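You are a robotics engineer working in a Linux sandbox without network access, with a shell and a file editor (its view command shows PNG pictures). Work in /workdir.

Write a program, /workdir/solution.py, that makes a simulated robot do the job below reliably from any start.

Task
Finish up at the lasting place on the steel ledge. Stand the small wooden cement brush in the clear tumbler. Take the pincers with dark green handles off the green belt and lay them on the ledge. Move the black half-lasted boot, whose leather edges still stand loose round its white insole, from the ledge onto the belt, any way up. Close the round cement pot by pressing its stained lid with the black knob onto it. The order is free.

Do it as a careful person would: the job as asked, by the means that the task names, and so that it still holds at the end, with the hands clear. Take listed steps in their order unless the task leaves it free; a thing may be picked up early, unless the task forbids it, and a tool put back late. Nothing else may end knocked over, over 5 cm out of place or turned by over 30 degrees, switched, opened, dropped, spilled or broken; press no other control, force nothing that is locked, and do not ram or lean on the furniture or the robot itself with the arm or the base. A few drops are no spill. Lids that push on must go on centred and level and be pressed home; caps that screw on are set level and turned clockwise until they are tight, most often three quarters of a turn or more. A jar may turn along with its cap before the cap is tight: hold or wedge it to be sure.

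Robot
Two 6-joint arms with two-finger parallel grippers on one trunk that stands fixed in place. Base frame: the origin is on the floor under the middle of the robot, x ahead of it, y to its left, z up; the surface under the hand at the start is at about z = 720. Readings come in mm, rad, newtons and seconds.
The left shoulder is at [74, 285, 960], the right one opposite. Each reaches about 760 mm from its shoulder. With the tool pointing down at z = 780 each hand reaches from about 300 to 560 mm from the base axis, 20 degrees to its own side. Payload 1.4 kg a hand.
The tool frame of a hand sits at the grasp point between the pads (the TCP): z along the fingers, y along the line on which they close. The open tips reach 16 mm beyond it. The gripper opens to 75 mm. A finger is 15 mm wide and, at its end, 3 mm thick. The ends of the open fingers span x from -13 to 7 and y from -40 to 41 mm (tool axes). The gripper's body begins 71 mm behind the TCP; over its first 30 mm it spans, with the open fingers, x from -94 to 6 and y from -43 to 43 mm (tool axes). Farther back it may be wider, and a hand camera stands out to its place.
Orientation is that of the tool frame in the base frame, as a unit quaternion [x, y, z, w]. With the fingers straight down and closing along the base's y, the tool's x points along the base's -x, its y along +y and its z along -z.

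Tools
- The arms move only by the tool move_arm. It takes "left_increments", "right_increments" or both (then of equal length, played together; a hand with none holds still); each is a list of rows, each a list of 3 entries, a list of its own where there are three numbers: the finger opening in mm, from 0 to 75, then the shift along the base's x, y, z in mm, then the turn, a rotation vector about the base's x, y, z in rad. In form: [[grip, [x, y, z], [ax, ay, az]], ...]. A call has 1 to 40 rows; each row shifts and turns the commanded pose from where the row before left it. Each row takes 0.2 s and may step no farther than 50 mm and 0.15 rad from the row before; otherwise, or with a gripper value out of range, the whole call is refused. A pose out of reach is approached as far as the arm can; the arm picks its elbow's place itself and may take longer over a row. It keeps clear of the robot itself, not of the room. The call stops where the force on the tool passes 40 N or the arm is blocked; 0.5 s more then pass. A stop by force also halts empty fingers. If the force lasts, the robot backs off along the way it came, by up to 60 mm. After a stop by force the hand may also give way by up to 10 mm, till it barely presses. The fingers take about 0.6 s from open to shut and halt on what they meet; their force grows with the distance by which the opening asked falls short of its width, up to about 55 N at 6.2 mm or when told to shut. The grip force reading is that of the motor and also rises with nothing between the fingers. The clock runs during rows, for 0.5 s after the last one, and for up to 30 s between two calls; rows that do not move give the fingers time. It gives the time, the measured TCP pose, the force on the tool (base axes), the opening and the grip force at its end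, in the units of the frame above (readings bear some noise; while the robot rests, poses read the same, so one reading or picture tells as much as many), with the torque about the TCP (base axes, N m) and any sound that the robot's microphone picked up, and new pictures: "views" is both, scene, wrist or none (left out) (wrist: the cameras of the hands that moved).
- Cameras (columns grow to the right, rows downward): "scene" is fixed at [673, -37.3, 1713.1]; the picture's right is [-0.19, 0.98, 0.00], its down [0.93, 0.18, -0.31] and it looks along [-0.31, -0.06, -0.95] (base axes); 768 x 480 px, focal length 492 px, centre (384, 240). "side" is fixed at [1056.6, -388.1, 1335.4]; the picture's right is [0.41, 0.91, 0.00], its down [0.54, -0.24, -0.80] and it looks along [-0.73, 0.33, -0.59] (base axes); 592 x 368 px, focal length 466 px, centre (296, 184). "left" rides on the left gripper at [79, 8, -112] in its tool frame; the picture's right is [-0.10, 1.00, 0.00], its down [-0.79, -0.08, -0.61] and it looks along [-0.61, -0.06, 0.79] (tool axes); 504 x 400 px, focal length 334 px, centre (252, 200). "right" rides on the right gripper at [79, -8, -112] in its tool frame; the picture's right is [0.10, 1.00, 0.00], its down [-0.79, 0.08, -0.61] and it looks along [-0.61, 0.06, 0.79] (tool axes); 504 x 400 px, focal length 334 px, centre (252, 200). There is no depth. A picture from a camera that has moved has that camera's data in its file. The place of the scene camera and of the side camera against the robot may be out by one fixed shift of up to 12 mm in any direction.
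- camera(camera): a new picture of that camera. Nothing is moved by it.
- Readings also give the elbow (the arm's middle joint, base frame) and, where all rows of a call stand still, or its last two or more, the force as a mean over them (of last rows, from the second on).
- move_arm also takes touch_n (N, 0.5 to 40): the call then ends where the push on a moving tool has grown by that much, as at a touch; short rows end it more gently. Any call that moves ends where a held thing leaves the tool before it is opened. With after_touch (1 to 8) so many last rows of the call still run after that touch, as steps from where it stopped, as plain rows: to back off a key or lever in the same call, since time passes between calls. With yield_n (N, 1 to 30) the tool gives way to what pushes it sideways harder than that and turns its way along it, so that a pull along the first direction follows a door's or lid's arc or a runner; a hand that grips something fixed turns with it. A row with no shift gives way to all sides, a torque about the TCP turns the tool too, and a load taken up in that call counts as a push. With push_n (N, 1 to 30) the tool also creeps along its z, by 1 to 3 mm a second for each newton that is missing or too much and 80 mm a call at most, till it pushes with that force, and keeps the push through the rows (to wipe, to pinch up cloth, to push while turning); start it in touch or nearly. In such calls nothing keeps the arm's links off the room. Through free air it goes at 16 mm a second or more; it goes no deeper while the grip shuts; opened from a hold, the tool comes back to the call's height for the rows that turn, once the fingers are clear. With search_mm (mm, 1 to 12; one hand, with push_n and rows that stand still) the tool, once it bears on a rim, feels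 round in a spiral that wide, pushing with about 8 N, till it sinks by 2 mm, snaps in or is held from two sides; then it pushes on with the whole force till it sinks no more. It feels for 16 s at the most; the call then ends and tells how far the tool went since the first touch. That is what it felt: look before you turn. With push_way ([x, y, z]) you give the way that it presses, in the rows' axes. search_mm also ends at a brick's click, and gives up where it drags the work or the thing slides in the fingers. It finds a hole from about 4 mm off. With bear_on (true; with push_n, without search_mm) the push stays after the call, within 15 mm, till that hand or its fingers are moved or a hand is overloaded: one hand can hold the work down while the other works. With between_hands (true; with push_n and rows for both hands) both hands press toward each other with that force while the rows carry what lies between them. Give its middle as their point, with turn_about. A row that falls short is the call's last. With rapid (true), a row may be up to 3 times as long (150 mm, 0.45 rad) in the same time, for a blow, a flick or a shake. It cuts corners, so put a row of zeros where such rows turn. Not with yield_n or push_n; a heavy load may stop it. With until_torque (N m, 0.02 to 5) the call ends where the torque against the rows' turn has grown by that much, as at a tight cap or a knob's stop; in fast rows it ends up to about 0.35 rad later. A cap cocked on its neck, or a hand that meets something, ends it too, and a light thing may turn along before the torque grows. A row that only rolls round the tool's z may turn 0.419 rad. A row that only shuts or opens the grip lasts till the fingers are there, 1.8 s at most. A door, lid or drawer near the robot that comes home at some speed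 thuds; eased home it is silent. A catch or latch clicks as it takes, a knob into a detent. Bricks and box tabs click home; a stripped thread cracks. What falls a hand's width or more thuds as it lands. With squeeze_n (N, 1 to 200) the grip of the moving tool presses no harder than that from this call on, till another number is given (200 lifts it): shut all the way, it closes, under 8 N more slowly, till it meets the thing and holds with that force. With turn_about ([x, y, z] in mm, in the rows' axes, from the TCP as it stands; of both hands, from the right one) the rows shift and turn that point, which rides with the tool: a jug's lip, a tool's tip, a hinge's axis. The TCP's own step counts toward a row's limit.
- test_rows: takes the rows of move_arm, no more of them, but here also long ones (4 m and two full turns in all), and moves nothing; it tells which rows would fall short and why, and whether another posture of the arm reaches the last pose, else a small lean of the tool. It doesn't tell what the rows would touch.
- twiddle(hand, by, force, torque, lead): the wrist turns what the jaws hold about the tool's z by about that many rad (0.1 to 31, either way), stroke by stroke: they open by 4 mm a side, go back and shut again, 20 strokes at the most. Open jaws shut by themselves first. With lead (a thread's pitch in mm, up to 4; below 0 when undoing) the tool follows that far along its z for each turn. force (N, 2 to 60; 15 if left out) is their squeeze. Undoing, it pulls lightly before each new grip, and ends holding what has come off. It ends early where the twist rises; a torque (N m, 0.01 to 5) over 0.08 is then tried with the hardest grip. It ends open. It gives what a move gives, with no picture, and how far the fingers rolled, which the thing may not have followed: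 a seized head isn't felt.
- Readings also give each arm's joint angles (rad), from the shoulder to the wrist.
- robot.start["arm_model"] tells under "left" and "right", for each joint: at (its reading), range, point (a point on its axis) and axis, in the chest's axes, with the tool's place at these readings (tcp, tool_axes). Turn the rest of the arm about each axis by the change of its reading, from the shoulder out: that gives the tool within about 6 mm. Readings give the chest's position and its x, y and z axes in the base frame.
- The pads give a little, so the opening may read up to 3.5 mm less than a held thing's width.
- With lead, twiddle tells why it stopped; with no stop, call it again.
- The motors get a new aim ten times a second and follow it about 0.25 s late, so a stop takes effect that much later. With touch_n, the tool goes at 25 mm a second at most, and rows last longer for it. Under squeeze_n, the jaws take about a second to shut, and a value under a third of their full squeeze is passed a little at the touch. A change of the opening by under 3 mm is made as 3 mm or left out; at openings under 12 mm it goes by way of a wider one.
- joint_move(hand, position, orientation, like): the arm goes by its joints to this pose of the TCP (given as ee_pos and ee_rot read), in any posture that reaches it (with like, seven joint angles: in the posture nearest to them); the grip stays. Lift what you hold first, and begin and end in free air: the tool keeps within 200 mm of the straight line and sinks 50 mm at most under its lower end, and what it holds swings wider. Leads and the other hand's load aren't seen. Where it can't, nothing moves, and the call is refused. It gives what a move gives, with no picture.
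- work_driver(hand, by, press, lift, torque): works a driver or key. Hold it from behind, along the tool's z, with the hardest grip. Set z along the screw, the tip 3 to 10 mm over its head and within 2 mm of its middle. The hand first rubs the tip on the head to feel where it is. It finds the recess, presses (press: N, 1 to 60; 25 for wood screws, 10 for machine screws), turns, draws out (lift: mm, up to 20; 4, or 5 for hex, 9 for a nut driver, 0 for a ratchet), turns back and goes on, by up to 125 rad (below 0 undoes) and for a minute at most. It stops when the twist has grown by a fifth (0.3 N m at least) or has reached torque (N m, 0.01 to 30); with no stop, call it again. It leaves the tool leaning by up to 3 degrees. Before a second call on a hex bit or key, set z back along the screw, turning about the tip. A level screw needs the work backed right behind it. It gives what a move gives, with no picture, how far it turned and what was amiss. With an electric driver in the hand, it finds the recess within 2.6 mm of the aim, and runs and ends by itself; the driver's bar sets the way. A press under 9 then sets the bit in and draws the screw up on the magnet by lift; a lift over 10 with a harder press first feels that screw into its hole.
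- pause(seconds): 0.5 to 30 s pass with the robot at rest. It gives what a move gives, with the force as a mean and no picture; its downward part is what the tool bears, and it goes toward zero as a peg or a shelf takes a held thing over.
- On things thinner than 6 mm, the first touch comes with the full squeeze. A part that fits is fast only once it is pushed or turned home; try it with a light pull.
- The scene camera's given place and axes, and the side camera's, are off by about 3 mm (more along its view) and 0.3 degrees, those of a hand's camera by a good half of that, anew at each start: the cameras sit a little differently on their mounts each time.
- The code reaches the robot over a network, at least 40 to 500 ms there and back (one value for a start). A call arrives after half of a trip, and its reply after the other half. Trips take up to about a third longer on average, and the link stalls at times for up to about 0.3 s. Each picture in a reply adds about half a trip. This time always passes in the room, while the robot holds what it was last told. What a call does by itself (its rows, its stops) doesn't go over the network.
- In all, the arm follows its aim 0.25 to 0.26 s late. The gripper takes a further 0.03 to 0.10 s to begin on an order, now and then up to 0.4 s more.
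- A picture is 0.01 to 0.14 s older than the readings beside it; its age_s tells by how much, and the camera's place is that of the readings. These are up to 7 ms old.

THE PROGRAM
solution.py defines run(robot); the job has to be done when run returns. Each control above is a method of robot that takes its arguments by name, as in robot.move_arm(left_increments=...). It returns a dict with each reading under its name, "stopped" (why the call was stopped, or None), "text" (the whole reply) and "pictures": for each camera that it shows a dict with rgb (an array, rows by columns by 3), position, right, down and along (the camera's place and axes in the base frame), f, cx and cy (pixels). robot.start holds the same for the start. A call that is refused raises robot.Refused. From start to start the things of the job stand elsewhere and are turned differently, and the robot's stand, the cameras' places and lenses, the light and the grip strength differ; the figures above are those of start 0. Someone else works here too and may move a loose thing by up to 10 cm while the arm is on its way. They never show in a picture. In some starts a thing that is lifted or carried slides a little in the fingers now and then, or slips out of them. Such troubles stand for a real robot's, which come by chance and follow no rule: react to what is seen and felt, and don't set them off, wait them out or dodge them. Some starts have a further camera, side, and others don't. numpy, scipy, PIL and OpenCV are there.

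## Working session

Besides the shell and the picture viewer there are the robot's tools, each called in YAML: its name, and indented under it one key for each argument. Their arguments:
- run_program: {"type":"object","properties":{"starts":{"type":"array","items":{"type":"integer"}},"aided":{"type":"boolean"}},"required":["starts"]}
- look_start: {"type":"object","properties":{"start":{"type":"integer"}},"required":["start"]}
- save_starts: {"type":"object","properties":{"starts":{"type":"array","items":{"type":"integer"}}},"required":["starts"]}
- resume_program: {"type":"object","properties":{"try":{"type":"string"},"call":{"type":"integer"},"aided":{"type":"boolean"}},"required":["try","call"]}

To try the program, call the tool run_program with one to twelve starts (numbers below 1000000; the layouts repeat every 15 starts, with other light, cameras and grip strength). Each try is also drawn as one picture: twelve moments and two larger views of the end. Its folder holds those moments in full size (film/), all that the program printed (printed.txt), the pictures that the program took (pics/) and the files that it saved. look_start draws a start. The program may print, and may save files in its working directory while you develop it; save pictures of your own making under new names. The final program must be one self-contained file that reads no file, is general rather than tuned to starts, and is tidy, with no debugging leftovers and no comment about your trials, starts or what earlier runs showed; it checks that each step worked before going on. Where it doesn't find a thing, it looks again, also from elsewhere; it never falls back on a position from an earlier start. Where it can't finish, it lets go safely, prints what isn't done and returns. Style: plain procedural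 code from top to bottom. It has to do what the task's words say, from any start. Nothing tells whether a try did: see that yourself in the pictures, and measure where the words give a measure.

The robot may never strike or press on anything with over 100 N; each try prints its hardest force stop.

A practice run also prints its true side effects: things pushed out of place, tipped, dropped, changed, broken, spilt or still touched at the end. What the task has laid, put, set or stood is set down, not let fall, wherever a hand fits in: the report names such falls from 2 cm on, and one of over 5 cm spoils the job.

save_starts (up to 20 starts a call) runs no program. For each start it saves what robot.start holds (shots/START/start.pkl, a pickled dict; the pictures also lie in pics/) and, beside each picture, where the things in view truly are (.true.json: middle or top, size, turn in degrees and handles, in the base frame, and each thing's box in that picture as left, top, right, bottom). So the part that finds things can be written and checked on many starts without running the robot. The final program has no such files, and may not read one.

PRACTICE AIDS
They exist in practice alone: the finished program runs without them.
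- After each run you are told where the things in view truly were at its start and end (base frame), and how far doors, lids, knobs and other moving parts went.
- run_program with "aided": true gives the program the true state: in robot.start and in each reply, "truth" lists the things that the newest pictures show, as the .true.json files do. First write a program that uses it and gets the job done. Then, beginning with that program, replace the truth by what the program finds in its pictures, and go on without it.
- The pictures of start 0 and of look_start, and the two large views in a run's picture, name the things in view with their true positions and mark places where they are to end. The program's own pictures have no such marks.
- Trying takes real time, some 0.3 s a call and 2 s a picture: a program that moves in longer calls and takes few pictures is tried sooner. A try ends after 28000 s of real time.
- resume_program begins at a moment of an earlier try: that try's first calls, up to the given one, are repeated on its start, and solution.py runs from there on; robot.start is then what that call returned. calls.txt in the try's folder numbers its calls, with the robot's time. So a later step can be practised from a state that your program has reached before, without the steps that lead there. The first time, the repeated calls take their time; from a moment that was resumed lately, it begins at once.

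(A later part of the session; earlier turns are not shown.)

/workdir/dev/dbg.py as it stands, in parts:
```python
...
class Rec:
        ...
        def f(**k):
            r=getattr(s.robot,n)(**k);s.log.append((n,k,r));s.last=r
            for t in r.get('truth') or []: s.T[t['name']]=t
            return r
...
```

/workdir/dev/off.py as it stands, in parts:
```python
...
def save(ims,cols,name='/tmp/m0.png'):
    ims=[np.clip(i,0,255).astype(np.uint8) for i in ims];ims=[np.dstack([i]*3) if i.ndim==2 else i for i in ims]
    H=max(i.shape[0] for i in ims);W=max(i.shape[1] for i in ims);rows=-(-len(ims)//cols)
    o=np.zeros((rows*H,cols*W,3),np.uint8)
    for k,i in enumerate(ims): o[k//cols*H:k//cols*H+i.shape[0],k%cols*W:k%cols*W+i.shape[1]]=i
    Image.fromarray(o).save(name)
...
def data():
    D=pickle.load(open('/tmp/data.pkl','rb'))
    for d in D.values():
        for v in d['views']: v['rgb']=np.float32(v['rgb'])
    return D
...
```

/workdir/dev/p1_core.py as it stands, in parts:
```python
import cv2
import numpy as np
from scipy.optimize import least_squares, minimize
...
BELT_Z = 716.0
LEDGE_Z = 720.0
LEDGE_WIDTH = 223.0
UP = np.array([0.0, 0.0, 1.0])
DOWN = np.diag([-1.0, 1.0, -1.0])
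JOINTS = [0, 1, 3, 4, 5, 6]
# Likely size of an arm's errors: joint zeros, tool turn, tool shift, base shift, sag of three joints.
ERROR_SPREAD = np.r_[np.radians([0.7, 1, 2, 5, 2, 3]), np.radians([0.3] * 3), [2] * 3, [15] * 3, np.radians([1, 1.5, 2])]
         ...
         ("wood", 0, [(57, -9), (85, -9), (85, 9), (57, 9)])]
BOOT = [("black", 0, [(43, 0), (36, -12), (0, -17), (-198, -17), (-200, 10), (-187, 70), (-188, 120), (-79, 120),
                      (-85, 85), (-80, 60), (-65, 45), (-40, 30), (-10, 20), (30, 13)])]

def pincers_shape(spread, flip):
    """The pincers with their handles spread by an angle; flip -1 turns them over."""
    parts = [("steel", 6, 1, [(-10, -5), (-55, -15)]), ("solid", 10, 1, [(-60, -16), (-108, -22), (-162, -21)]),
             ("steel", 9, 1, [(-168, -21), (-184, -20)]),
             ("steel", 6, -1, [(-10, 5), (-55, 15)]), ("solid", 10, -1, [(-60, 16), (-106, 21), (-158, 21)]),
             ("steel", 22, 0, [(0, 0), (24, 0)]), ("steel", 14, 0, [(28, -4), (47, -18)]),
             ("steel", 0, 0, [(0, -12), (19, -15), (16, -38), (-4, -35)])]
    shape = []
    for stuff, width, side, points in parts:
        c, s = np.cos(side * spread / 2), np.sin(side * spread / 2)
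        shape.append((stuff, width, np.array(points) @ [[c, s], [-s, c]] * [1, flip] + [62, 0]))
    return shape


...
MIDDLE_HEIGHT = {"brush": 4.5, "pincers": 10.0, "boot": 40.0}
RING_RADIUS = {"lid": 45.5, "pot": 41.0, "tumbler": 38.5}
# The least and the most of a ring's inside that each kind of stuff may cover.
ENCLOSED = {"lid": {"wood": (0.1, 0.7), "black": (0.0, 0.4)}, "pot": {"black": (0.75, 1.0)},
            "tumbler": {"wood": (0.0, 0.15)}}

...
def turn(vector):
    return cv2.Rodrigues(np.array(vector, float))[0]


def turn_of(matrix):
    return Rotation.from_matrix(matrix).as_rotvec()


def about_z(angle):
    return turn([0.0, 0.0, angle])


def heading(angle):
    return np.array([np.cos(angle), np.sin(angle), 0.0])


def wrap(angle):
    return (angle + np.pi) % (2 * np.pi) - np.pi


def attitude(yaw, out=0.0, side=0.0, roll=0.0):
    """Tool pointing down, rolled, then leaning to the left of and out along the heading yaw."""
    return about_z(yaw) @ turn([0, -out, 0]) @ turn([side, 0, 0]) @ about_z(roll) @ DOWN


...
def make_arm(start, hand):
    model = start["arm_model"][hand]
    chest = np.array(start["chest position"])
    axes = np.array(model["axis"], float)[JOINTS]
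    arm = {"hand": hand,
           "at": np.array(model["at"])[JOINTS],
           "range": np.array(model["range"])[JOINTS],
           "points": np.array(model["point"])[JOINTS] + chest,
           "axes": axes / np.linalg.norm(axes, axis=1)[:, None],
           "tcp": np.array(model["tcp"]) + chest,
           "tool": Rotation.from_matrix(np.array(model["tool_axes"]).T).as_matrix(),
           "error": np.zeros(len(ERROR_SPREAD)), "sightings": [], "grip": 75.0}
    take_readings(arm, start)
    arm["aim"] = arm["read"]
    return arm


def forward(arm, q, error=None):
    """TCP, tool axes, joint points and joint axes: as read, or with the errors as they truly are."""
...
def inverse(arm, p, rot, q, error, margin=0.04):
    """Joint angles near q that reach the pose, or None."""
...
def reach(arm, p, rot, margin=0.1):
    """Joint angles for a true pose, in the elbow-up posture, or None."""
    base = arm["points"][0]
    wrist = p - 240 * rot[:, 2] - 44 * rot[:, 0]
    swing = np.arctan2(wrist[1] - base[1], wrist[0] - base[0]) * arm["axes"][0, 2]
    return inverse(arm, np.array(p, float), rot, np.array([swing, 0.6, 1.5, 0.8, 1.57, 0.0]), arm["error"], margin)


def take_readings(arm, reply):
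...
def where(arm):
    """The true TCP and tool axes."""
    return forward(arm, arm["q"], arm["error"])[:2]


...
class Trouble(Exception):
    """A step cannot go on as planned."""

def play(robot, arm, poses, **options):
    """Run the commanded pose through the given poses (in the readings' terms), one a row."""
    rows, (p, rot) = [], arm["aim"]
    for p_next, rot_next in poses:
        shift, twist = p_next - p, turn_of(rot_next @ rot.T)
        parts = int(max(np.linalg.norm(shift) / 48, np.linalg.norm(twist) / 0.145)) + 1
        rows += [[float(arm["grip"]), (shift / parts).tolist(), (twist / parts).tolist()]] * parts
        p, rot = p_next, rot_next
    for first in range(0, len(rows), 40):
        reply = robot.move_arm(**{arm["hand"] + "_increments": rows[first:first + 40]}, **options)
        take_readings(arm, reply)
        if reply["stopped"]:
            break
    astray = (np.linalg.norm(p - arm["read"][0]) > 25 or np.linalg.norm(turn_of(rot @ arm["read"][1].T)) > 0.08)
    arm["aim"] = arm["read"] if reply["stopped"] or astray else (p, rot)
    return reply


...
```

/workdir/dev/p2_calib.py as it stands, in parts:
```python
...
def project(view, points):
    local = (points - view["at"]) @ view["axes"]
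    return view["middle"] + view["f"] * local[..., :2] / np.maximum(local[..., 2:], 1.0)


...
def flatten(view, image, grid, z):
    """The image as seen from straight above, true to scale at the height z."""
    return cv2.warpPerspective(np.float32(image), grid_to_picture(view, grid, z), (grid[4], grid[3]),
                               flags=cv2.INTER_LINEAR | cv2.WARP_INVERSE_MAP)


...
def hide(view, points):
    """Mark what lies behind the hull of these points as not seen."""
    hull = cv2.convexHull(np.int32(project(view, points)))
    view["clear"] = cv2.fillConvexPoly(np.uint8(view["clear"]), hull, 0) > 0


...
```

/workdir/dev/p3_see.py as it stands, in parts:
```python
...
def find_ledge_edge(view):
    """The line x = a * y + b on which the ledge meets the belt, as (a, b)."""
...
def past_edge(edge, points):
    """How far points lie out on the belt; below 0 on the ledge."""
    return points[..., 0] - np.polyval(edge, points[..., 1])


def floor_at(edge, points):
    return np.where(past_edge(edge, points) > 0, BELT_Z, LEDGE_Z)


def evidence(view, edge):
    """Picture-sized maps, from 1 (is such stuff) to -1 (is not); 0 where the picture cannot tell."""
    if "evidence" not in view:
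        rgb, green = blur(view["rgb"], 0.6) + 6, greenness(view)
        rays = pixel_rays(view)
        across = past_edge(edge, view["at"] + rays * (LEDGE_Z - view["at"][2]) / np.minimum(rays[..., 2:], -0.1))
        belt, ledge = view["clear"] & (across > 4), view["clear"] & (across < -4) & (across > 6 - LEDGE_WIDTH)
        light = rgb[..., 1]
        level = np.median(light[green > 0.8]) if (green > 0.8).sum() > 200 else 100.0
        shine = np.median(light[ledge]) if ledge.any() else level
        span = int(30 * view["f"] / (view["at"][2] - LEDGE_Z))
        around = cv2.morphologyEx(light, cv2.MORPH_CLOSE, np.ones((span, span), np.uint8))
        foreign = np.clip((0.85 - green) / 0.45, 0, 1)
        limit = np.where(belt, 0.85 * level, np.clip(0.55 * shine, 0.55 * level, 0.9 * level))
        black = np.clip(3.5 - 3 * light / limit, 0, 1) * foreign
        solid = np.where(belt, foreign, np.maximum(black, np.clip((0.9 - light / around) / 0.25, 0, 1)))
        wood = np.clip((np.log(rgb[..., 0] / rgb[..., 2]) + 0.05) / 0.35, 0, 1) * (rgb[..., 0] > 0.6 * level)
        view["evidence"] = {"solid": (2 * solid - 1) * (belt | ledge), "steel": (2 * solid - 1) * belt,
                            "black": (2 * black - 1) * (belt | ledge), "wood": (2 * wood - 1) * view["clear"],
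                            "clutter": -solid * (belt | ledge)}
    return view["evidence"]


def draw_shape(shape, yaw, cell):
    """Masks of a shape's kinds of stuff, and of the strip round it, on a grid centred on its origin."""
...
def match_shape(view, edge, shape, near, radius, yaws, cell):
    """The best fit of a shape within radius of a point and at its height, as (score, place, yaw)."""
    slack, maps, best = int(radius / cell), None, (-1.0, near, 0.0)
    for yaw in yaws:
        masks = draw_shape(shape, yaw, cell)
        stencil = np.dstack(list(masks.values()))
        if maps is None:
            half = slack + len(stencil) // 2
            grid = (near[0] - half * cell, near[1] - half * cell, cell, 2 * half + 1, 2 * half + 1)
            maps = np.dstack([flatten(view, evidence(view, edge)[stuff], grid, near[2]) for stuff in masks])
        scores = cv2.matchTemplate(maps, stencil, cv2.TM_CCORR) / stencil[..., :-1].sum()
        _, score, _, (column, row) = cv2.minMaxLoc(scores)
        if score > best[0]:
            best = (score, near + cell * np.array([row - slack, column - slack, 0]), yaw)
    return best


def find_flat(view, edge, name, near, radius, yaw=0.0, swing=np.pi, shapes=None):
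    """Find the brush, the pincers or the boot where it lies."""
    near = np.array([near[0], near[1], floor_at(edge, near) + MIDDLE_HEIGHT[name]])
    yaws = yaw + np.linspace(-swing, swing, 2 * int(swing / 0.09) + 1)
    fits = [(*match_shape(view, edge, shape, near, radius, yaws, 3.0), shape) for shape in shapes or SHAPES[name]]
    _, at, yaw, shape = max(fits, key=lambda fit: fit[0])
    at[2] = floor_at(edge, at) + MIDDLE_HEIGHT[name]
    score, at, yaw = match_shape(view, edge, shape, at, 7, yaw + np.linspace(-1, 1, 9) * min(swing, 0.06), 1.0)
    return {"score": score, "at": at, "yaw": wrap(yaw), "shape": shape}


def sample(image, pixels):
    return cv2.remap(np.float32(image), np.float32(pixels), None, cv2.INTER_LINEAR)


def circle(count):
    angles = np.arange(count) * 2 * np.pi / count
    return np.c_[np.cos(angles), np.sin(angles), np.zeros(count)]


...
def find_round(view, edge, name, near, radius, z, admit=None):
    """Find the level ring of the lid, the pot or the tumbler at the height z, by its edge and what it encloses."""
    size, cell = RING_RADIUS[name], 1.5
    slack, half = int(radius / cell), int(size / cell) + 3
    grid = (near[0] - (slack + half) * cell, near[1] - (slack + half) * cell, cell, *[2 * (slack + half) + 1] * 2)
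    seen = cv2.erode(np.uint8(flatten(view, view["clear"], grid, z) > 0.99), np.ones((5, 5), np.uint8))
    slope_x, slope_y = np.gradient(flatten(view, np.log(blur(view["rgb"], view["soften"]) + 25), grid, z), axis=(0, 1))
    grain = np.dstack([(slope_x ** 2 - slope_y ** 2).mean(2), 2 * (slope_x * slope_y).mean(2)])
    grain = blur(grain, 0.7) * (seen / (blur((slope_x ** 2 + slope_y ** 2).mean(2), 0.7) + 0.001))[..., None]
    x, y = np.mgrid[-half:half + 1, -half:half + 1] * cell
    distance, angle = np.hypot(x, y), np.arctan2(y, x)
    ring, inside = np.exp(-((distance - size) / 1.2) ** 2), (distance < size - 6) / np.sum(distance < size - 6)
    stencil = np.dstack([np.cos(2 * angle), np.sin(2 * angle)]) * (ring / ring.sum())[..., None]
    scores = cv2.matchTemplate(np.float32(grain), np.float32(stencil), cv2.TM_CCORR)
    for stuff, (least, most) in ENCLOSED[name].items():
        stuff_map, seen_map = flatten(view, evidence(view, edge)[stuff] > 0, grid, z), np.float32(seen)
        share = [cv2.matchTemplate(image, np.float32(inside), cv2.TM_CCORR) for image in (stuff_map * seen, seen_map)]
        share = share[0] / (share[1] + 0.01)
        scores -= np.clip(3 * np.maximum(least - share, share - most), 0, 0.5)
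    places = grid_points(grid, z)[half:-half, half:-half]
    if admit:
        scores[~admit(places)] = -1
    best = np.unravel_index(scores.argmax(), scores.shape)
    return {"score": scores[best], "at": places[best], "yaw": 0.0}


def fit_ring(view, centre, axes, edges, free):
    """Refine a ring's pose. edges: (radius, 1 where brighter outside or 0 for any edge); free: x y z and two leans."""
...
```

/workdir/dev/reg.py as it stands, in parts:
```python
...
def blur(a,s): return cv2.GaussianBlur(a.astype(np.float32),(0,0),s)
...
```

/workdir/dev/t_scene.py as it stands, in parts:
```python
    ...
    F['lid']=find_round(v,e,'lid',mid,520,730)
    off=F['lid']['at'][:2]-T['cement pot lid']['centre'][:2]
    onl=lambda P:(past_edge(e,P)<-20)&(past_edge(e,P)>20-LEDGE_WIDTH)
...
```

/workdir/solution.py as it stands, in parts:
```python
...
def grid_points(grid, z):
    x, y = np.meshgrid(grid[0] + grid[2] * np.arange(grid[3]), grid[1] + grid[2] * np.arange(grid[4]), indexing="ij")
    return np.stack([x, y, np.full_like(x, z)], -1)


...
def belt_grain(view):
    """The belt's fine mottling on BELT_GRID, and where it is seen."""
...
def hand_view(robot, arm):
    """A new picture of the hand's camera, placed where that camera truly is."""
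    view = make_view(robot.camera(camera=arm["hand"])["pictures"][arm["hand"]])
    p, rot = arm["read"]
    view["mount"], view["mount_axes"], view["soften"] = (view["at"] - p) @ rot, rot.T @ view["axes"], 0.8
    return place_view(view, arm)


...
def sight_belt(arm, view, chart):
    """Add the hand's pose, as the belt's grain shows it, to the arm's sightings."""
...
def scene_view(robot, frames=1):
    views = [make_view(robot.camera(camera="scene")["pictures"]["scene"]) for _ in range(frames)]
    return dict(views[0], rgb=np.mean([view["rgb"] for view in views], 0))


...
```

View /tmp/m0.png

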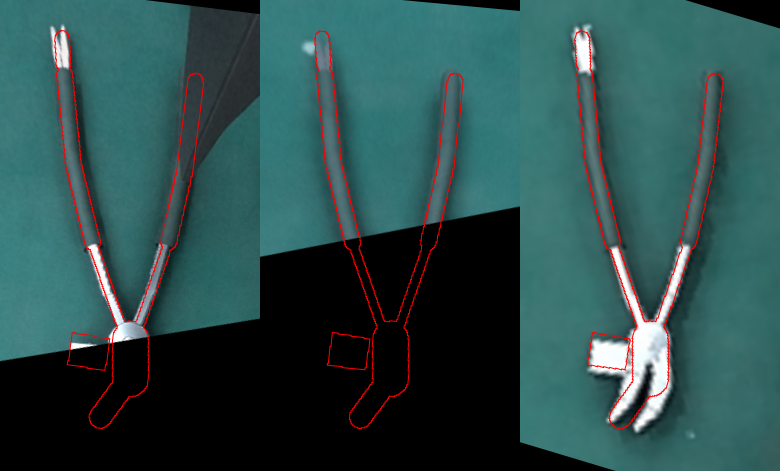

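```bash
cd /workdir/dev; python - <<'E'
s=open('p1_core.py').read()
s=s.replace('''(-85, 85), (-80, 60), (-65, 45), (-40, 30), (-10, 20), (30, 13)])]''','''(-85, 85), (-80, 60), (-65, 45), (-40, 30), (-10, 20), (30, 13)]),
        ("steel", 0, [(-12, -18), (-20, -38), (-168, -38), (-175, -18)])]''')
s=s.replace('''("steel", 22, 0, [(0, 0), (24, 0)]), ("steel", 14, 0, [(28, -4), (47, -18)]),
             ("steel", 0, 0, [(0, -12), (19, -15), (16, -38), (-4, -35)])]''','''("steel", 22, 0, [(0, 0), (22, 0)]), ("steel", 20, 0, [(26, -2), (44, -14)]),
             ("steel", 0, 0, [(-1, -12), (18, -15), (15, -37), (-4, -34)])]''')
open('p1_core.py','w').write(s)
E
cat > /tmp/v.py <<'E'
exec(open('/workdir/dev/off.py').read())
D=data();ims=[]
for run,i in(('010_start13',None),('007_start0',None),('010_start12',None),('010_start13',57),('010_start12',-5)):
    d=D[run];e=find_ledge_edge(d['scene']);f=find_flat(d['scene'],e,'boot',np.array([300.,-250,0]),140);v=d['scene']
    if i:
        v=[x for x in d['views'] if np.linalg.norm(x['tool'][0][:2]-f['at'][:2])<40][-1];f0=f;f=find_flat(v,e,'boot',f['at'],30,f['yaw'],0.0);print(f['at']-f0['at'])
    print(f['score'])
    m=draw_shape(f['shape'],f['yaw'],1.2);h=len(m['steel'])//2;g=(f['at'][0]-1.2*h,f['at'][1]-1.2*h,1.2,2*h+1,2*h+1)
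    im=flatten(v,v['rgb'],g,760);im[...,0]+=60*flatten(v,evidence(v,e)['black'],g,760);mm=np.uint8(m['steel']+m['black']>.5);im[(mm-cv2.erode(mm,np.ones((3,3),np.uint8)))>0]=[0,255,0]
    ims.append(im[h-80:h+130,h-70:h+200])
save(ims,5)
E
python /tmp/v.py
```

```text
0.7436763048171997
0.7541199922561646
0.6549866795539856
[ 31. -24.   0.]
0.1277373731136322
[ -1. -15.   0.]
0.14909598231315613
```

View /tmp/m0.png

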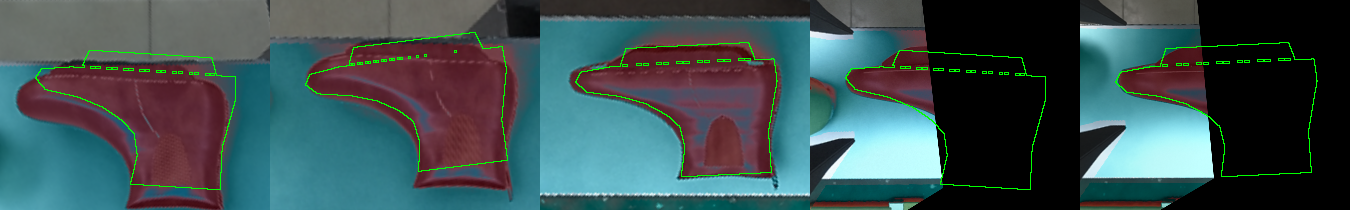

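```bash
cd /workdir/dev; python - <<'E'
s=open('p3_see.py').read()
s=s.replace('''        wood = np.clip(''','''        black = cv2.morphologyEx(np.float32(black), cv2.MORPH_CLOSE, np.ones((span * 3 // 4,) * 2, np.uint8))
        wood = np.clip(''')
s=s.replace("np.clip(0.55 * shine, 0.55 * level, 0.9 * level)","np.clip(0.55 * shine, 0.5 * level, 0.9 * level)")
open('p3_see.py','w').write(s)
s=open('p1_core.py').read()
s=s.replace('''[(43, 0), (36, -12), (0, -17), (-198, -17), (-200, 10), (-187, 70), (-188, 120), (-79, 120),
                      (-85, 85), (-80, 60), (-65, 45), (-40, 30), (-10, 20), (30, 13)]''','''[(44, 0), (37, -14), (0, -19), (-198, -19), (-203, 10), (-191, 70), (-191, 124), (-76, 124),
                      (-82, 85), (-76, 62), (-62, 48), (-38, 33), (-10, 23), (33, 15)]''')
s=s.replace('"black": (0.0, 0.4)}','"black": (0.0, 0.55)}').replace('"pot": {"black": (0.75, 1.0)}','"pot": {"black": (0.9, 1.0)}')
open('p1_core.py','w').write(s)
E
python t_scene.py | cut -c1-130 | sed -n '1,6p;9,12p'
```

```text
_start6 0.002 420  | 0.82 0,0 | 0.73 -3,-2 | 0.78 0,0 | 0.55 -0,-0 90 | 0.64 -5,-3 6 | 0.83 -62,-80 1 4.5s
_start9 -0.000 654  | 0.53 0,0 | 0.38 276,-149 | 0.87 233,-451 | 0.60 234,-454 90 | 0.64 479,-166 7 | 0.81 169,-534 -0 4.3s
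start12 0.002 420  | 0.82 0,0 | 0.74 -2,-3 | 0.84 4,2 | 0.41 1,-1 90 | 0.65 -6,-5 6 | 0.82 -59,-81 3 4.4s
start13 -0.006 414  | 0.30 0,0 | 0.76 -2,-6 | 0.69 -6,-4 | 0.43 -3,-4 91 | 0.62 0,-1 7 | 0.81 -64,-80 1 4.3s
start17 0.002 611  | 0.30 0,0 | 0.65 194,-414 | 0.80 190,-414 | 0.56 190,-416 90 | 0.65 77,447 6 | 0.80 130,-494 1 4.4s
_start0 0.003 419  | 0.76 0,0 | 0.68 0,0 | 0.77 -0,5 | 0.56 -2,0 90 | 0.70 -4,-5 7 | 0.80 -64,-74 1 4.5s
_start3 0.000 418  | 0.81 0,0 | 0.85 9,3 | 0.76 -2,2 | 0.61 -2,0 90 | 0.68 -5,-3 6 | 0.80 -62,-82 1 4.4s
_start5 0.003 420  | 0.84 0,0 | 0.76 -2,-2 | 0.85 -2,0 | 0.56 0,-0 90 | 0.64 -8,-5 6 | 0.82 -62,-80 2 4.5s
_start1 0.003 420  | 0.82 0,0 | 0.72 -2,-0 | 0.78 2,2 | 0.55 0,0 90 | 0.63 -6,-4 6 | 0.80 -59,-82 2 4.4s
_start2 -0.005 603  | 0.52 0,0 | 0.76 184,-441 | 0.87 182,-441 | 0.66 184,-440 91 | 0.70 96,462 6 | 0.81 120,-524 -0 4.4s
```

```bash
cd /workdir/dev; python - <<'E'
s=open('p3_see.py').read()
s=s.replace("        black = cv2.morphologyEx(np.float32(black), cv2.MORPH_CLOSE,","        bulk = cv2.morphologyEx(np.float32(black), cv2.MORPH_CLOSE,")
s=s.replace('''                            "black": (2 * black - 1) * (belt | ledge), "wood": (2 * wood - 1) * view["clear"],
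                            "clutter": -solid * (belt | ledge)}''','''                            "black": (2 * black - 1) * view["clear"], "bulk": (2 * bulk - 1) * (belt | ledge),
                            "wood": (2 * wood - 1) * view["clear"], "clutter": -solid * (belt | ledge)}''')
open('p3_see.py','w').write(s)
s=open('p1_core.py').read()
s=s.replace('BOOT = [("black", 0,','BOOT = [("bulk", 0,').replace('"black": (0.0, 0.55)}','"black": (0.0, 0.4)}').replace('"pot": {"black": (0.9, 1.0)}','"pot": {"black": (0.7, 1.0)}')
open('p1_core.py','w').write(s)
E
python t_scene.py | cut -c1-130 | sed -n '1,6p;9,12p'
cat > /tmp/v.py <<'E'
exec(open('/workdir/dev/off.py').read())
D=data();I=np.eye(3)
for run,d in D.items():
    if run[:3] in('008','003'): continue
    sc=d['scene'];e=find_ledge_edge(sc);T=d['T'];off=np.r_[find_round(sc,e,'lid',np.array([500.,-350,720]),150,730)['at'][:2]-T['cement pot lid']['centre'][:2],0]
    for n,tn,z,edges in(('lid','cement pot lid',730,[(45.5,0)]),('pot','cement pot',782,[(39.8,1),(42,0)]),('tumbler','tumbler',812,[(38.5,0)])):
        c=np.array(T[tn]['centre'])+off;c[2]=z;o=''
        for v in d['views']:
            if np.linalg.norm(v['tool'][0][:2]-c[:2])>60 or (n=='lid' and v['width']<25) or v['tool'][0][2]<z+30: continue
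            f=find_round(v,e,n,c,30,z);a,R,sc1=fit_ring(v,f['at'],I,edges,[1,1,1,0,0])
            o+=f" | h{v['tool'][0][2]-z:.0f} {f['score']:.2f} {(f['at']-c)[:2].round()} {sc1:.2f} {a-c}"
        if o: print(run[-7:],n,o.replace('  ',' '))
E
python /tmp/v.py | cut -c1-260
```

```text
_start6 0.002 420  | 0.82 0,0 | 0.74 -3,-2 | 0.78 0,0 | 0.55 -0,-0 90 | 0.64 -5,-3 6 | 0.83 -62,-80 1 4.4s
_start9 -0.000 418  | 0.78 0,0 | 0.75 16,7 | 0.87 -2,4 | 0.60 -2,1 90 | 0.64 -6,-3 7 | 0.81 -66,-80 -0 4.3s
start12 0.002 420  | 0.82 0,0 | 0.74 -2,-3 | 0.84 4,2 | 0.41 1,-1 90 | 0.65 -6,-5 6 | 0.82 -59,-81 3 4.2s
start13 -0.006 414  | 0.80 0,0 | 0.76 -2,-6 | 0.69 -6,-4 | 0.43 -3,-4 91 | 0.62 0,-1 7 | 0.81 -64,-80 1 4.3s
start17 0.002 419  | 0.74 0,0 | 0.72 -4,-2 | 0.80 -2,2 | 0.56 -2,-1 90 | 0.65 -4,-3 6 | 0.80 -62,-79 1 4.2s
_start0 0.003 419  | 0.76 0,0 | 0.74 0,-1 | 0.77 -0,5 | 0.56 -2,0 90 | 0.70 -4,-5 7 | 0.80 -64,-74 1 4.2s
_start3 0.000 418  | 0.81 0,0 | 0.85 9,3 | 0.76 -2,2 | 0.61 -2,0 90 | 0.68 -5,-3 6 | 0.80 -62,-82 1 4.2s
_start5 0.003 420  | 0.84 0,0 | 0.76 -2,-2 | 0.85 -2,0 | 0.56 0,-0 90 | 0.64 -8,-5 6 | 0.82 -62,-80 2 4.2s
_start1 0.003 420  | 0.82 0,0 | 0.72 -2,-0 | 0.78 2,2 | 0.55 0,0 90 | 0.63 -6,-4 6 | 0.80 -59,-82 2 4.2s
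_start2 -0.005 417  | 0.77 0,0 | 0.76 -2,0 | 0.87 -4,0 | 0.66 -2,0 91 | 0.70 -5,-6 6 | 0.81 -66,-84 -0 4.2s
_start6 lid  | h131 0.36 [-6. -2.] 0.37 [-4.8 -1. -4.4] | h75 0.57 [-3. -2.] 0.60 [-0.8 -1.8 -4.4] | h54 0.30 [-6. 0.] 0.34 [-6.5 -3. -4.3]
_start6 pot  | h118 0.70 [ 2. -3.] 1.06 [ 1.6 -2.9 -7.6] | h72 0.72 [ 3. -3.] 1.05 [ 3.2 -3. -7.6]
_start6 tumbler  | h83 0.65 [ 4. 10.] 0.62 [1.8 6.6 2.7]
_start9 lid  | h133 0.78 [-2. 0.] 0.83 [-2.4 0.8 -1.2] | h78 0.77 [-2. 0.] 0.87 [-2.4 0.9 -2.1]
_start9 pot  | h116 0.82 [-2. -2.] 1.15 [ 0.5 -1.9 -6.3] | h71 0.75 [-2. -2.] 1.31 [-1.8 -0.8 -2.9]
_start9 tumbler  | h89 0.90 [-3. 4.] 0.78 [-2.7 3.6 1.6]
start12 lid  | h151 0.30 [ 0. -2.] 0.32 [ 0.8 0.3 -6.3] | h93 0.52 [-2. -2.] 0.55 [-0.2 -1.1 -3.6] | h132 0.66 [ 2. -2.] 0.67 [ 0.4 -0.6 -1.3] | h71 0.68 [-2. -2.] 0.75 [-2.4 -2.2 1.3]
start12 pot  | h117 0.80 [ 0. -3.] 1.18 [ 5.3 -1.8 -11.6] | h71 0.64 [2. 2.] 0.95 [ 4.1 -1.6 -7.2]
start12 tumbler  | h88 0.62 [ 2. 10.] 0.53 [1.8 7.5 1.6]
start13 lid  | h135 0.68 [ 0. -2.] 0.68 [-0.3 -1.1 -2.4] | h73 0.75 [-2. 0.] 0.78 [-0.2 -0.9 -2.8]
start13 pot  | h118 0.81 [-2. -4.] 1.16 [ 2.9 -5.2 -8.9] | h71 0.75 [-3. -4.] 1.03 [ 3.3 -5.6 -7.4]
start13 tumbler  | h90 0.91 [-6. 2.] 0.78 [-6.3 -0.4 1.9]
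start17 lid  | h135 0.76 [0. 0.] 0.78 [-1.9 0.4 -0.9] | h77 0.80 [-2. 0.] 0.82 [-1.3 0.1 -2. ]
start17 pot  | h118 0.77 [ 2. -2.] 1.14 [ 3.1 -2.6 -10.1] | h72 0.71 [-4. 0.] 0.96 [ 2.6 -1.7 -9.9]
start17 tumbler  | h104 0.25 [2. 2.] 0.32 [ 15.3  6.8 -23.9] | h90 0.88 [-3. 3.] 0.74 [-1.5 4.4 -0.4]
_start0 lid  | h41 0.62 [-2. -2.] 0.69 [-3.1 -0.9 0.3]
_start0 pot  | h80 0.79 [ 0. -4.] 1.36 [-1.9 -3.5 0. ] | h35 0.58 [ 0. -3.] 1.05 [-2.6 -1.3 0.3] | h116 0.78 [ 0. -2.] 1.22 [ 1.8 -3.6 -5.5]
_start0 tumbler  | h68 0.79 [0. 6.] 0.75 [-2.8 -0.6 5.8]
_start0 lid  | h111 0.86 [-3. -3.] 0.91 [-3.7 -2.2 0.1]
_start0 pot  | h80 0.21 [-12.  2.] 0.47 [ 0.9  1.1 -20.4] | h54 0.14 [ 30. -22.] 0.22 [ 26.7 -22.6  3.8] | h40 0.12 [ 28. -21.] 0.33 [ 21.5 -31.9 -19.7] | h68 -0.10 [9. 2.] 0.49 [10.1 0.4 1. ]
_start3 lid  | h211 0.53 [2. 0.] 0.53 [ 0.2 -1.2 0.5] | h163 0.42 [-3. -2.] 0.40 [-4.1 -1.4 -0.3] | h150 0.27 [-2. 0.] 0.26 [-2.9 -0.2 1. ] | h168 0.78 [ 0. -2.] 0.85 [-1.2 -1.2 -1.8]
_start3 pot  | h85 0.24 [2. 2.] 0.49 [-0.5 1.1 -0.7]
_start5 lid  | h128 0.66 [-2. 0.] 0.69 [-1.4 -0.7 -1.5] | h132 0.73 [ 0. -4.] 0.75 [-0.8 -3.3 -1.1]
_start5 pot  | h164 -0.50 [-30. -30.] -0.00 [-30. -30.  0.] | h74 0.61 [ 2. -2.] 0.97 [ 5. -0.9 -6.6]
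```

```bash
cd /workdir/dev; cat > /tmp/v.py <<'E'
exec(open('/workdir/dev/off.py').read())
D=data();I=np.eye(3);ims=[]
for run,n,z,r0 in(('010_start13','pot',782,41),('010_start17','pot',782,41),('010_start9','pot',782,41),('010_start17','lid',730,45)):
    d=D[run];sc=d['scene'];e=find_ledge_edge(sc);c=np.array(d['T']['cement pot'+' lid'*(n=='lid')]['centre']);c[2]=z
    v=[v for v in d['views'] if np.linalg.norm(v['tool'][0][:2]-c[:2])<30][-1]
    a=find_round(v,e,n,c,30,z)['at'];a,_,s=fit_ring(v,a,I,[(39.3,1),(41.5,0)] if n=='pot' else [(45.5,0)],[1,1,0,0,0]);print(a,s)
    rr=r0+np.arange(-8,8,.125);P=a+rr[:,None,None]*circle(900)[None]
    im=255*(sample(v['rgb'],project(v,P))/255)**.6;im[64,::12]=[255,0,0];im[[48,80],::24]=[0,255,0];ims.append(im)
save(ims,1)
E
python /tmp/v.py
```

```text
[ 308.7 -437.9  782. ] 1.1666964292526245
[ 278.2 -400.4  782. ] 1.0932056903839111
[ 228.7 -412.7  782. ] 1.3061786890029907
[ 496.6 -396.4  730. ] 0.7852531671524048
```

View /tmp/m0.png

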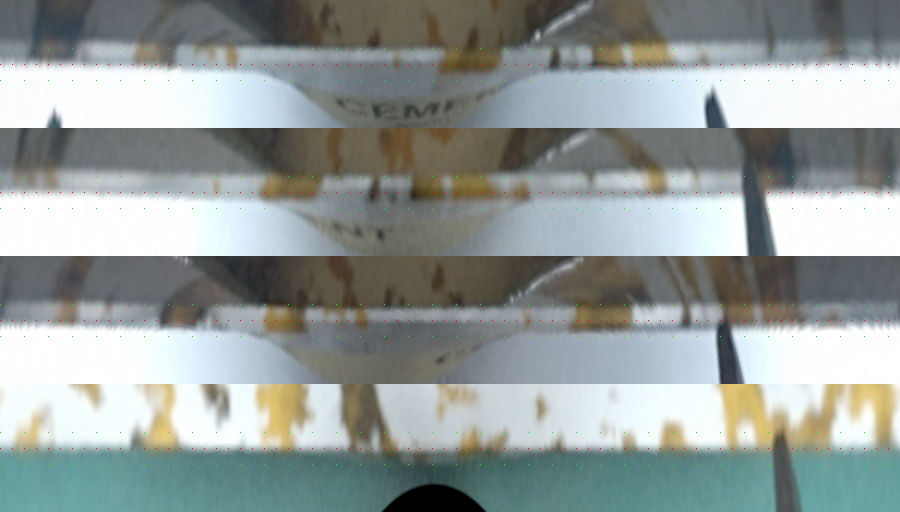

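```bash
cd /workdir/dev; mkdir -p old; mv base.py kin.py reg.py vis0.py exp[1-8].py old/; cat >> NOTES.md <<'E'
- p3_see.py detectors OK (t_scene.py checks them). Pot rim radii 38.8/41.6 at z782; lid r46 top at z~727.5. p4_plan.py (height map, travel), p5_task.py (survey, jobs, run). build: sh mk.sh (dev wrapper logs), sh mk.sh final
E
python - <<'E'
s=open('p3_see.py').read()
s=s.replace('''    """The best fit of a shape within radius of a point and at its height, as (score, place, yaw)."""
    slack, maps, best = int(radius / cell), None, (-1.0, near, 0.0)''','''    """The best fit of a shape within radius of a point and at its height: (score, place, yaw, share in sight)."""
    slack, maps, best = int(radius / cell), None, (-np.inf,)''')
s=s.replace('''        scores = cv2.matchTemplate(maps, stencil, cv2.TM_CCORR) / stencil[..., :-1].sum()
        _, score, _, (column, row) = cv2.minMaxLoc(scores)
        if score > best[0]:
            best = (score, near + cell * np.array([row - slack, column - slack, 0]), yaw)''','''        stencil /= stencil[..., :-1].sum()
        _, score, _, (column, row) = cv2.minMaxLoc(cv2.matchTemplate(maps, stencil, cv2.TM_CCORR))
        if score > best[0]:
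            seen = (stencil * (maps[row:row + len(stencil), column:column + len(stencil)] != 0))[..., :-1].sum()
            best = (score, near + cell * np.array([row - slack, column - slack, 0]), yaw, seen)''')
s=s.replace('''    _, at, yaw, shape = max(fits''','''    _, at, yaw, _, shape = max(fits''')
s=s.replace('''    score, at, yaw = match_shape(view, edge, shape, at, 7, yaw + np.linspace(-1, 1, 9) * min(swing, 0.06), 1.0)
    return {"score": score, "at": at, "yaw": wrap(yaw), "shape": shape}''','''    yaws = np.unique(yaw + np.linspace(-1, 1, 9) * min(swing, 0.06))
    score, at, yaw, seen = match_shape(view, edge, shape, at, 7, yaws, 1.0)
    return {"score": score, "seen": seen, "at": at, "yaw": wrap(yaw), "shape": shape}''')
s=s.replace('''    return {"score": scores[best], "at": places[best], "yaw": 0.0}''','''    seen = sample(view["clear"], [project(view, places[best] + size * circle(60))]).mean()
    return {"score": scores[best], "seen": seen, "at": places[best], "yaw": 0.0}''')
s+='''

def find_standing_brush(view, edge, tumbler):
    """The brush leaning from the tumbler's bottom through its mouth: how well it shows, and where its top is."""
    feet = np.vstack([radius * circle(count) for radius, count in ((0, 1), (10, 6), (19, 12), (28, 18))])
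    rests = np.vstack([32 * circle(40), 22 * circle(24), 11 * circle(12)]) + [0, 0, TUMBLER_RIM_Z - TUMBLER_FLOOR_Z]
    axes = (rests[None] - feet[:, None]).reshape(-1, 3)
    axes /= np.linalg.norm(axes, axis=1, keepdims=True)
    feet = np.repeat(feet, len(rests), 0) + [*tumbler[:2], TUMBLER_FLOOR_Z]
    pixels = project(view, feet[:, None] + np.r_[8:26:4, 54:168:4][:, None] * axes[:, None])
    wood, seen = sample(evidence(view, edge)["wood"] > -0.5, pixels), sample(view["clear"], pixels)
    scores = (wood * seen).sum(1) / np.maximum(seen.sum(1), 12)
    best = scores.argmax()
    return {"score": scores[best], "at": feet[best] + 170 * axes[best], "lean": np.arccos(axes[best, 2])}
'''
open('p3_see.py','w').write(s)
s=open('p1_core.py').read()
s=s.replace("import cv2\n","from itertools import product\n\nimport cv2\n",1)
s=s.replace("LEDGE_WIDTH = 223.0\n","LEDGE_WIDTH = 223.0\nPOT_RIM_Z = 782.0\nTUMBLER_RIM_Z = 812.0\nTUMBLER_FLOOR_Z = 732.0\n")
s=s.replace('''RING_RADIUS = {"lid": 45.5, "pot": 41.0, "tumbler": 38.5}''','''RING_RADIUS = {"lid": 45.8, "pot": 40.5, "tumbler": 38.8}
POT_EDGES = [(38.8, 1), (41.6, 0)]
LID_EDGES = [(46.0, 0)]
LID_HEIGHT = 12.0  # of its flat top; the knob's head is centred KNOB_HEIGHT above that
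KNOB_HEIGHT = 17.0
LID_SINK = 7.0  # how far its skirt goes down over the pot''')
s=s.replace('''"tumbler": {"wood": (0.0, 0.15)}}''','''"tumbler": {"wood": (0.0, 0.35), "black": (0.0, 0.75)}}''')
s=s.replace('''"error": np.zeros(len(ERROR_SPREAD)), "sightings": [], "grip": 75.0}''','''"error": np.zeros(len(ERROR_SPREAD)), "sightings": [], "grip": 75.0, "load": np.zeros((0, 3))}''')
old=s[s.index("def play(robot"):]
new='''def play(robot, arm, poses, may_stop=False, **options):
    """Run the commanded pose through the given poses (in the readings' terms), one a row."""
    rows, (p, rot) = [], arm["aim"]
    for p_next, rot_next in poses:
        shift, twist = p_next - p, turn_of(rot_next @ rot.T)
        parts = int(max(np.linalg.norm(shift) / 48, np.linalg.norm(twist) / 0.145)) + 1
        rows += [[float(arm["grip"]), (shift / parts).tolist(), (twist / parts).tolist()]] * parts
        p, rot = p_next, rot_next
    for first in range(0, len(rows), 40):
        reply = robot.move_arm(**{arm["hand"] + "_increments": rows[first:first + 40]}, **options)
        take_readings(arm, reply)
        if reply["stopped"]:
            break
    astray = np.linalg.norm(p - arm["read"][0]) > 60 or np.linalg.norm(turn_of(rot @ arm["read"][1].T)) > 0.2
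    arm["aim"] = arm["read"] if reply["stopped"] or astray or "out of reach" in reply["text"] else (p, rot)
    if reply["stopped"] and not may_stop:
        raise Trouble("the arm stopped: " + str(reply["stopped"]))
    return reply


def line(arm, q, p, rot, step):
    """Joint angles along the straight way from q to a true pose, or None."""
    p0, rot0 = forward(arm, q, arm["error"])[:2]
    twist = turn_of(rot @ rot0.T)
    count = int(max(np.linalg.norm(p - p0), 280 * np.linalg.norm(twist)) / step) + 1
    path = []
    for share in np.arange(1, count + 1) / count:
        q = inverse(arm, p0 + share * (p - p0), turn(share * twist) @ rot0, q, arm["error"])
        if q is None:
            return None
        path.append(q)
    return path


def follow(robot, arm, path, keep_lead=False, **options):
    """Move through joint angles; keep_lead keeps the command's present lead over the reading."""
    lead, lead_rot = np.zeros(3), np.eye(3)
    if keep_lead:
        lead, lead_rot = arm["aim"][0] - arm["read"][0], arm["aim"][1] @ arm["read"][1].T
    poses = [forward(arm, q)[:2] for q in path]
    return play(robot, arm, [(p + lead, lead_rot @ rot) for p, rot in poses], **options)


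def go(robot, arm, p, rot, step=15.0, keep_lead=True, **options):
    """Move straight to a true pose."""
    path = line(arm, arm["q"], np.array(p, float), rot, step)
    if path is None:
        raise Trouble("a pose is out of reach")
    return follow(robot, arm, path, keep_lead, **options)


def settle(robot, arm, p, rot, within=1.0, tries=5):
    """In free air, work the joints' friction off until the tool rests at the pose."""
    for _ in range(tries):
        p_now, rot_now = where(arm)
        if np.linalg.norm(p - p_now) < within and np.linalg.norm(turn_of(rot @ rot_now.T)) < 0.012 * within:
            break
        go(robot, arm, p, rot)


def nudge(robot, arm, shift, rows=3, **options):
    """Shift the command, whether or not the tool can follow."""
    p, rot = arm["aim"]
    return play(robot, arm, [(p + np.multiply(shift, row / rows), rot) for row in range(1, rows + 1)], **options)


def grip(robot, arm, opening, rows=4):
    arm["grip"] = opening
    play(robot, arm, [arm["aim"]] * rows, may_stop=True)
'''
s=s.replace(old,new)
open('p1_core.py','w').write(s)
E
cat > p4_plan.py <<'E'


# ---------------------------------------------------------------- keeping clear

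MAP_GRID = (60.0, -800.0, 4.0, 215, 330)


def outline(thing):
    """Points round a thing's footprint, at its middle height."""
    if "shape" in thing:
        flat = np.vstack([np.array(points) + width / 2 * corner
                          for _, width, points in thing["shape"] for corner in circle(4)[:, :2]])
        hull = cv2.convexHull(np.float32(flat))[:, 0]
        share = np.linspace(0, 1, 10, endpoint=False)[:, None, None]
        flat = (hull + share * (np.roll(hull, -1, 0) - hull)).reshape(-1, 2)
        return thing["at"] + np.c_[flat, np.zeros(len(flat))] @ about_z(thing["yaw"]).T
    return thing["at"] + thing["radius"] * circle(24)


def at_height(points, z):
    return np.c_[points[:, :2], np.full(len(points), z)]


def stamp(heights, points, top):
    """Raise the map to top within the hull of these points."""
    cells = np.int32(np.round((points[:, 1::-1] - MAP_GRID[1::-1]) / MAP_GRID[2]))
    np.maximum(heights, top * cv2.fillConvexPoly(np.zeros_like(heights), cv2.convexHull(cells), 1), out=heights)


def map_strangers(view, edge, things):
    """A height map of the bench with all that is not one of the known things."""
    rest, maps = dict(view), evidence(view, edge)
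    for thing in things.values():
        points = np.vstack([outline(thing) + 14 * corner for corner in circle(8)])
        hide(rest, np.vstack([at_height(points, BELT_Z), at_height(points, thing["top"])]))
    strange = (np.maximum(maps["solid"], maps["wood"] * np.abs(maps["solid"])) > 0.3) & rest["clear"]
    points = grid_points(MAP_GRID, 0)
    heights = np.float32(floor_at(edge, points))
    for z in (LEDGE_Z, LEDGE_Z + 35):
        blobs = cv2.morphologyEx(np.uint8(flatten(view, strange, MAP_GRID, z) > 0.5), cv2.MORPH_OPEN, np.ones((4, 4)))
        _, labels, stats, _ = cv2.connectedComponentsWithStats(blobs)
        tall = np.where(points[..., 1] > 280, 850, 812)
        heights = np.maximum(heights, np.where(stats[labels, cv2.CC_STAT_AREA] > 200, tall, 750) * blobs)
    return np.float32(heights)


def height_map(site, without=None, margin=10):
    """The bench with everything on it but one thing, all grown sideways by a margin."""
    heights = site["strangers"].copy()
    for name, thing in site["things"].items():
        if name != without:
            stamp(heights, outline(thing), thing["top"])
    return cv2.dilate(heights, cv2.getStructuringElement(cv2.MORPH_ELLIPSE, (2 * int(margin / MAP_GRID[2]) + 1,) * 2))


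def height_under(heights, points):
    cells = np.int32(np.round((points[..., :2] - MAP_GRID[:2]) / MAP_GRID[2]))
    cells = np.clip(cells, 0, np.array(heights.shape) - 1)
    return heights[cells[..., 0], cells[..., 1]]


def hand_points(opening):
    """Points on the hand, in tool axes; the very tips, which may touch the bench, are left out."""
    fingers = [(x, side * (opening / 2 + y), 9 - 80 * t) for t in np.linspace(0, 1, 7) for side in (1, -1)
               for x in (4, -13 - 47 * t) for y in (0, 3 + 27 * t)]
    body = product(np.linspace(-94, 6, 6), np.linspace(-48, 48, 5), (-71, -110, -170, -240))
    camera = product((55, 80, 105), (-35, -8, 20), (-90, -115, -140))
    return np.array([*fingers, *body, *camera])


def clearance(arm, q, heights, points):
    """The least height of the tool's points over the map; far below 0 where the arm nears the robot's trunk."""
    p, rot, joints, _ = forward(arm, q, arm["error"])
    if np.linalg.norm(np.linspace(joints[2], joints[4], 6)[:, :2], axis=1).min() < 195:
        return -100.0
    points = p + points @ rot.T
    return np.min(points[:, 2] - height_under(heights, points))


def feasible(arm, poses, heights, opening):
    """Whether the arm reaches all these poses with the hand clear of the map."""
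    points = hand_points(opening)
    for p, rot in poses:
        q = reach(arm, p, rot)
        if q is None or clearance(arm, q, heights, points) < 0:
            return False
    return True


def route(arm, start, goal, heights, step):
    """The lowest joint path from start to goal that keeps hand and load clear, and how high it arches (rad)."""
    points = np.vstack([hand_points(max(arm["width"], arm["grip"])), arm["load"]])
    ends = [clearance(arm, q, heights, points) for q in (start, goal)]
    length = np.abs((goal - start) * [500, 450, 400, 280, 280, 200]).max()
    for arch in (0.0, 0.05, 0.1, 0.16, 0.24, 0.35, 0.5, 0.7):
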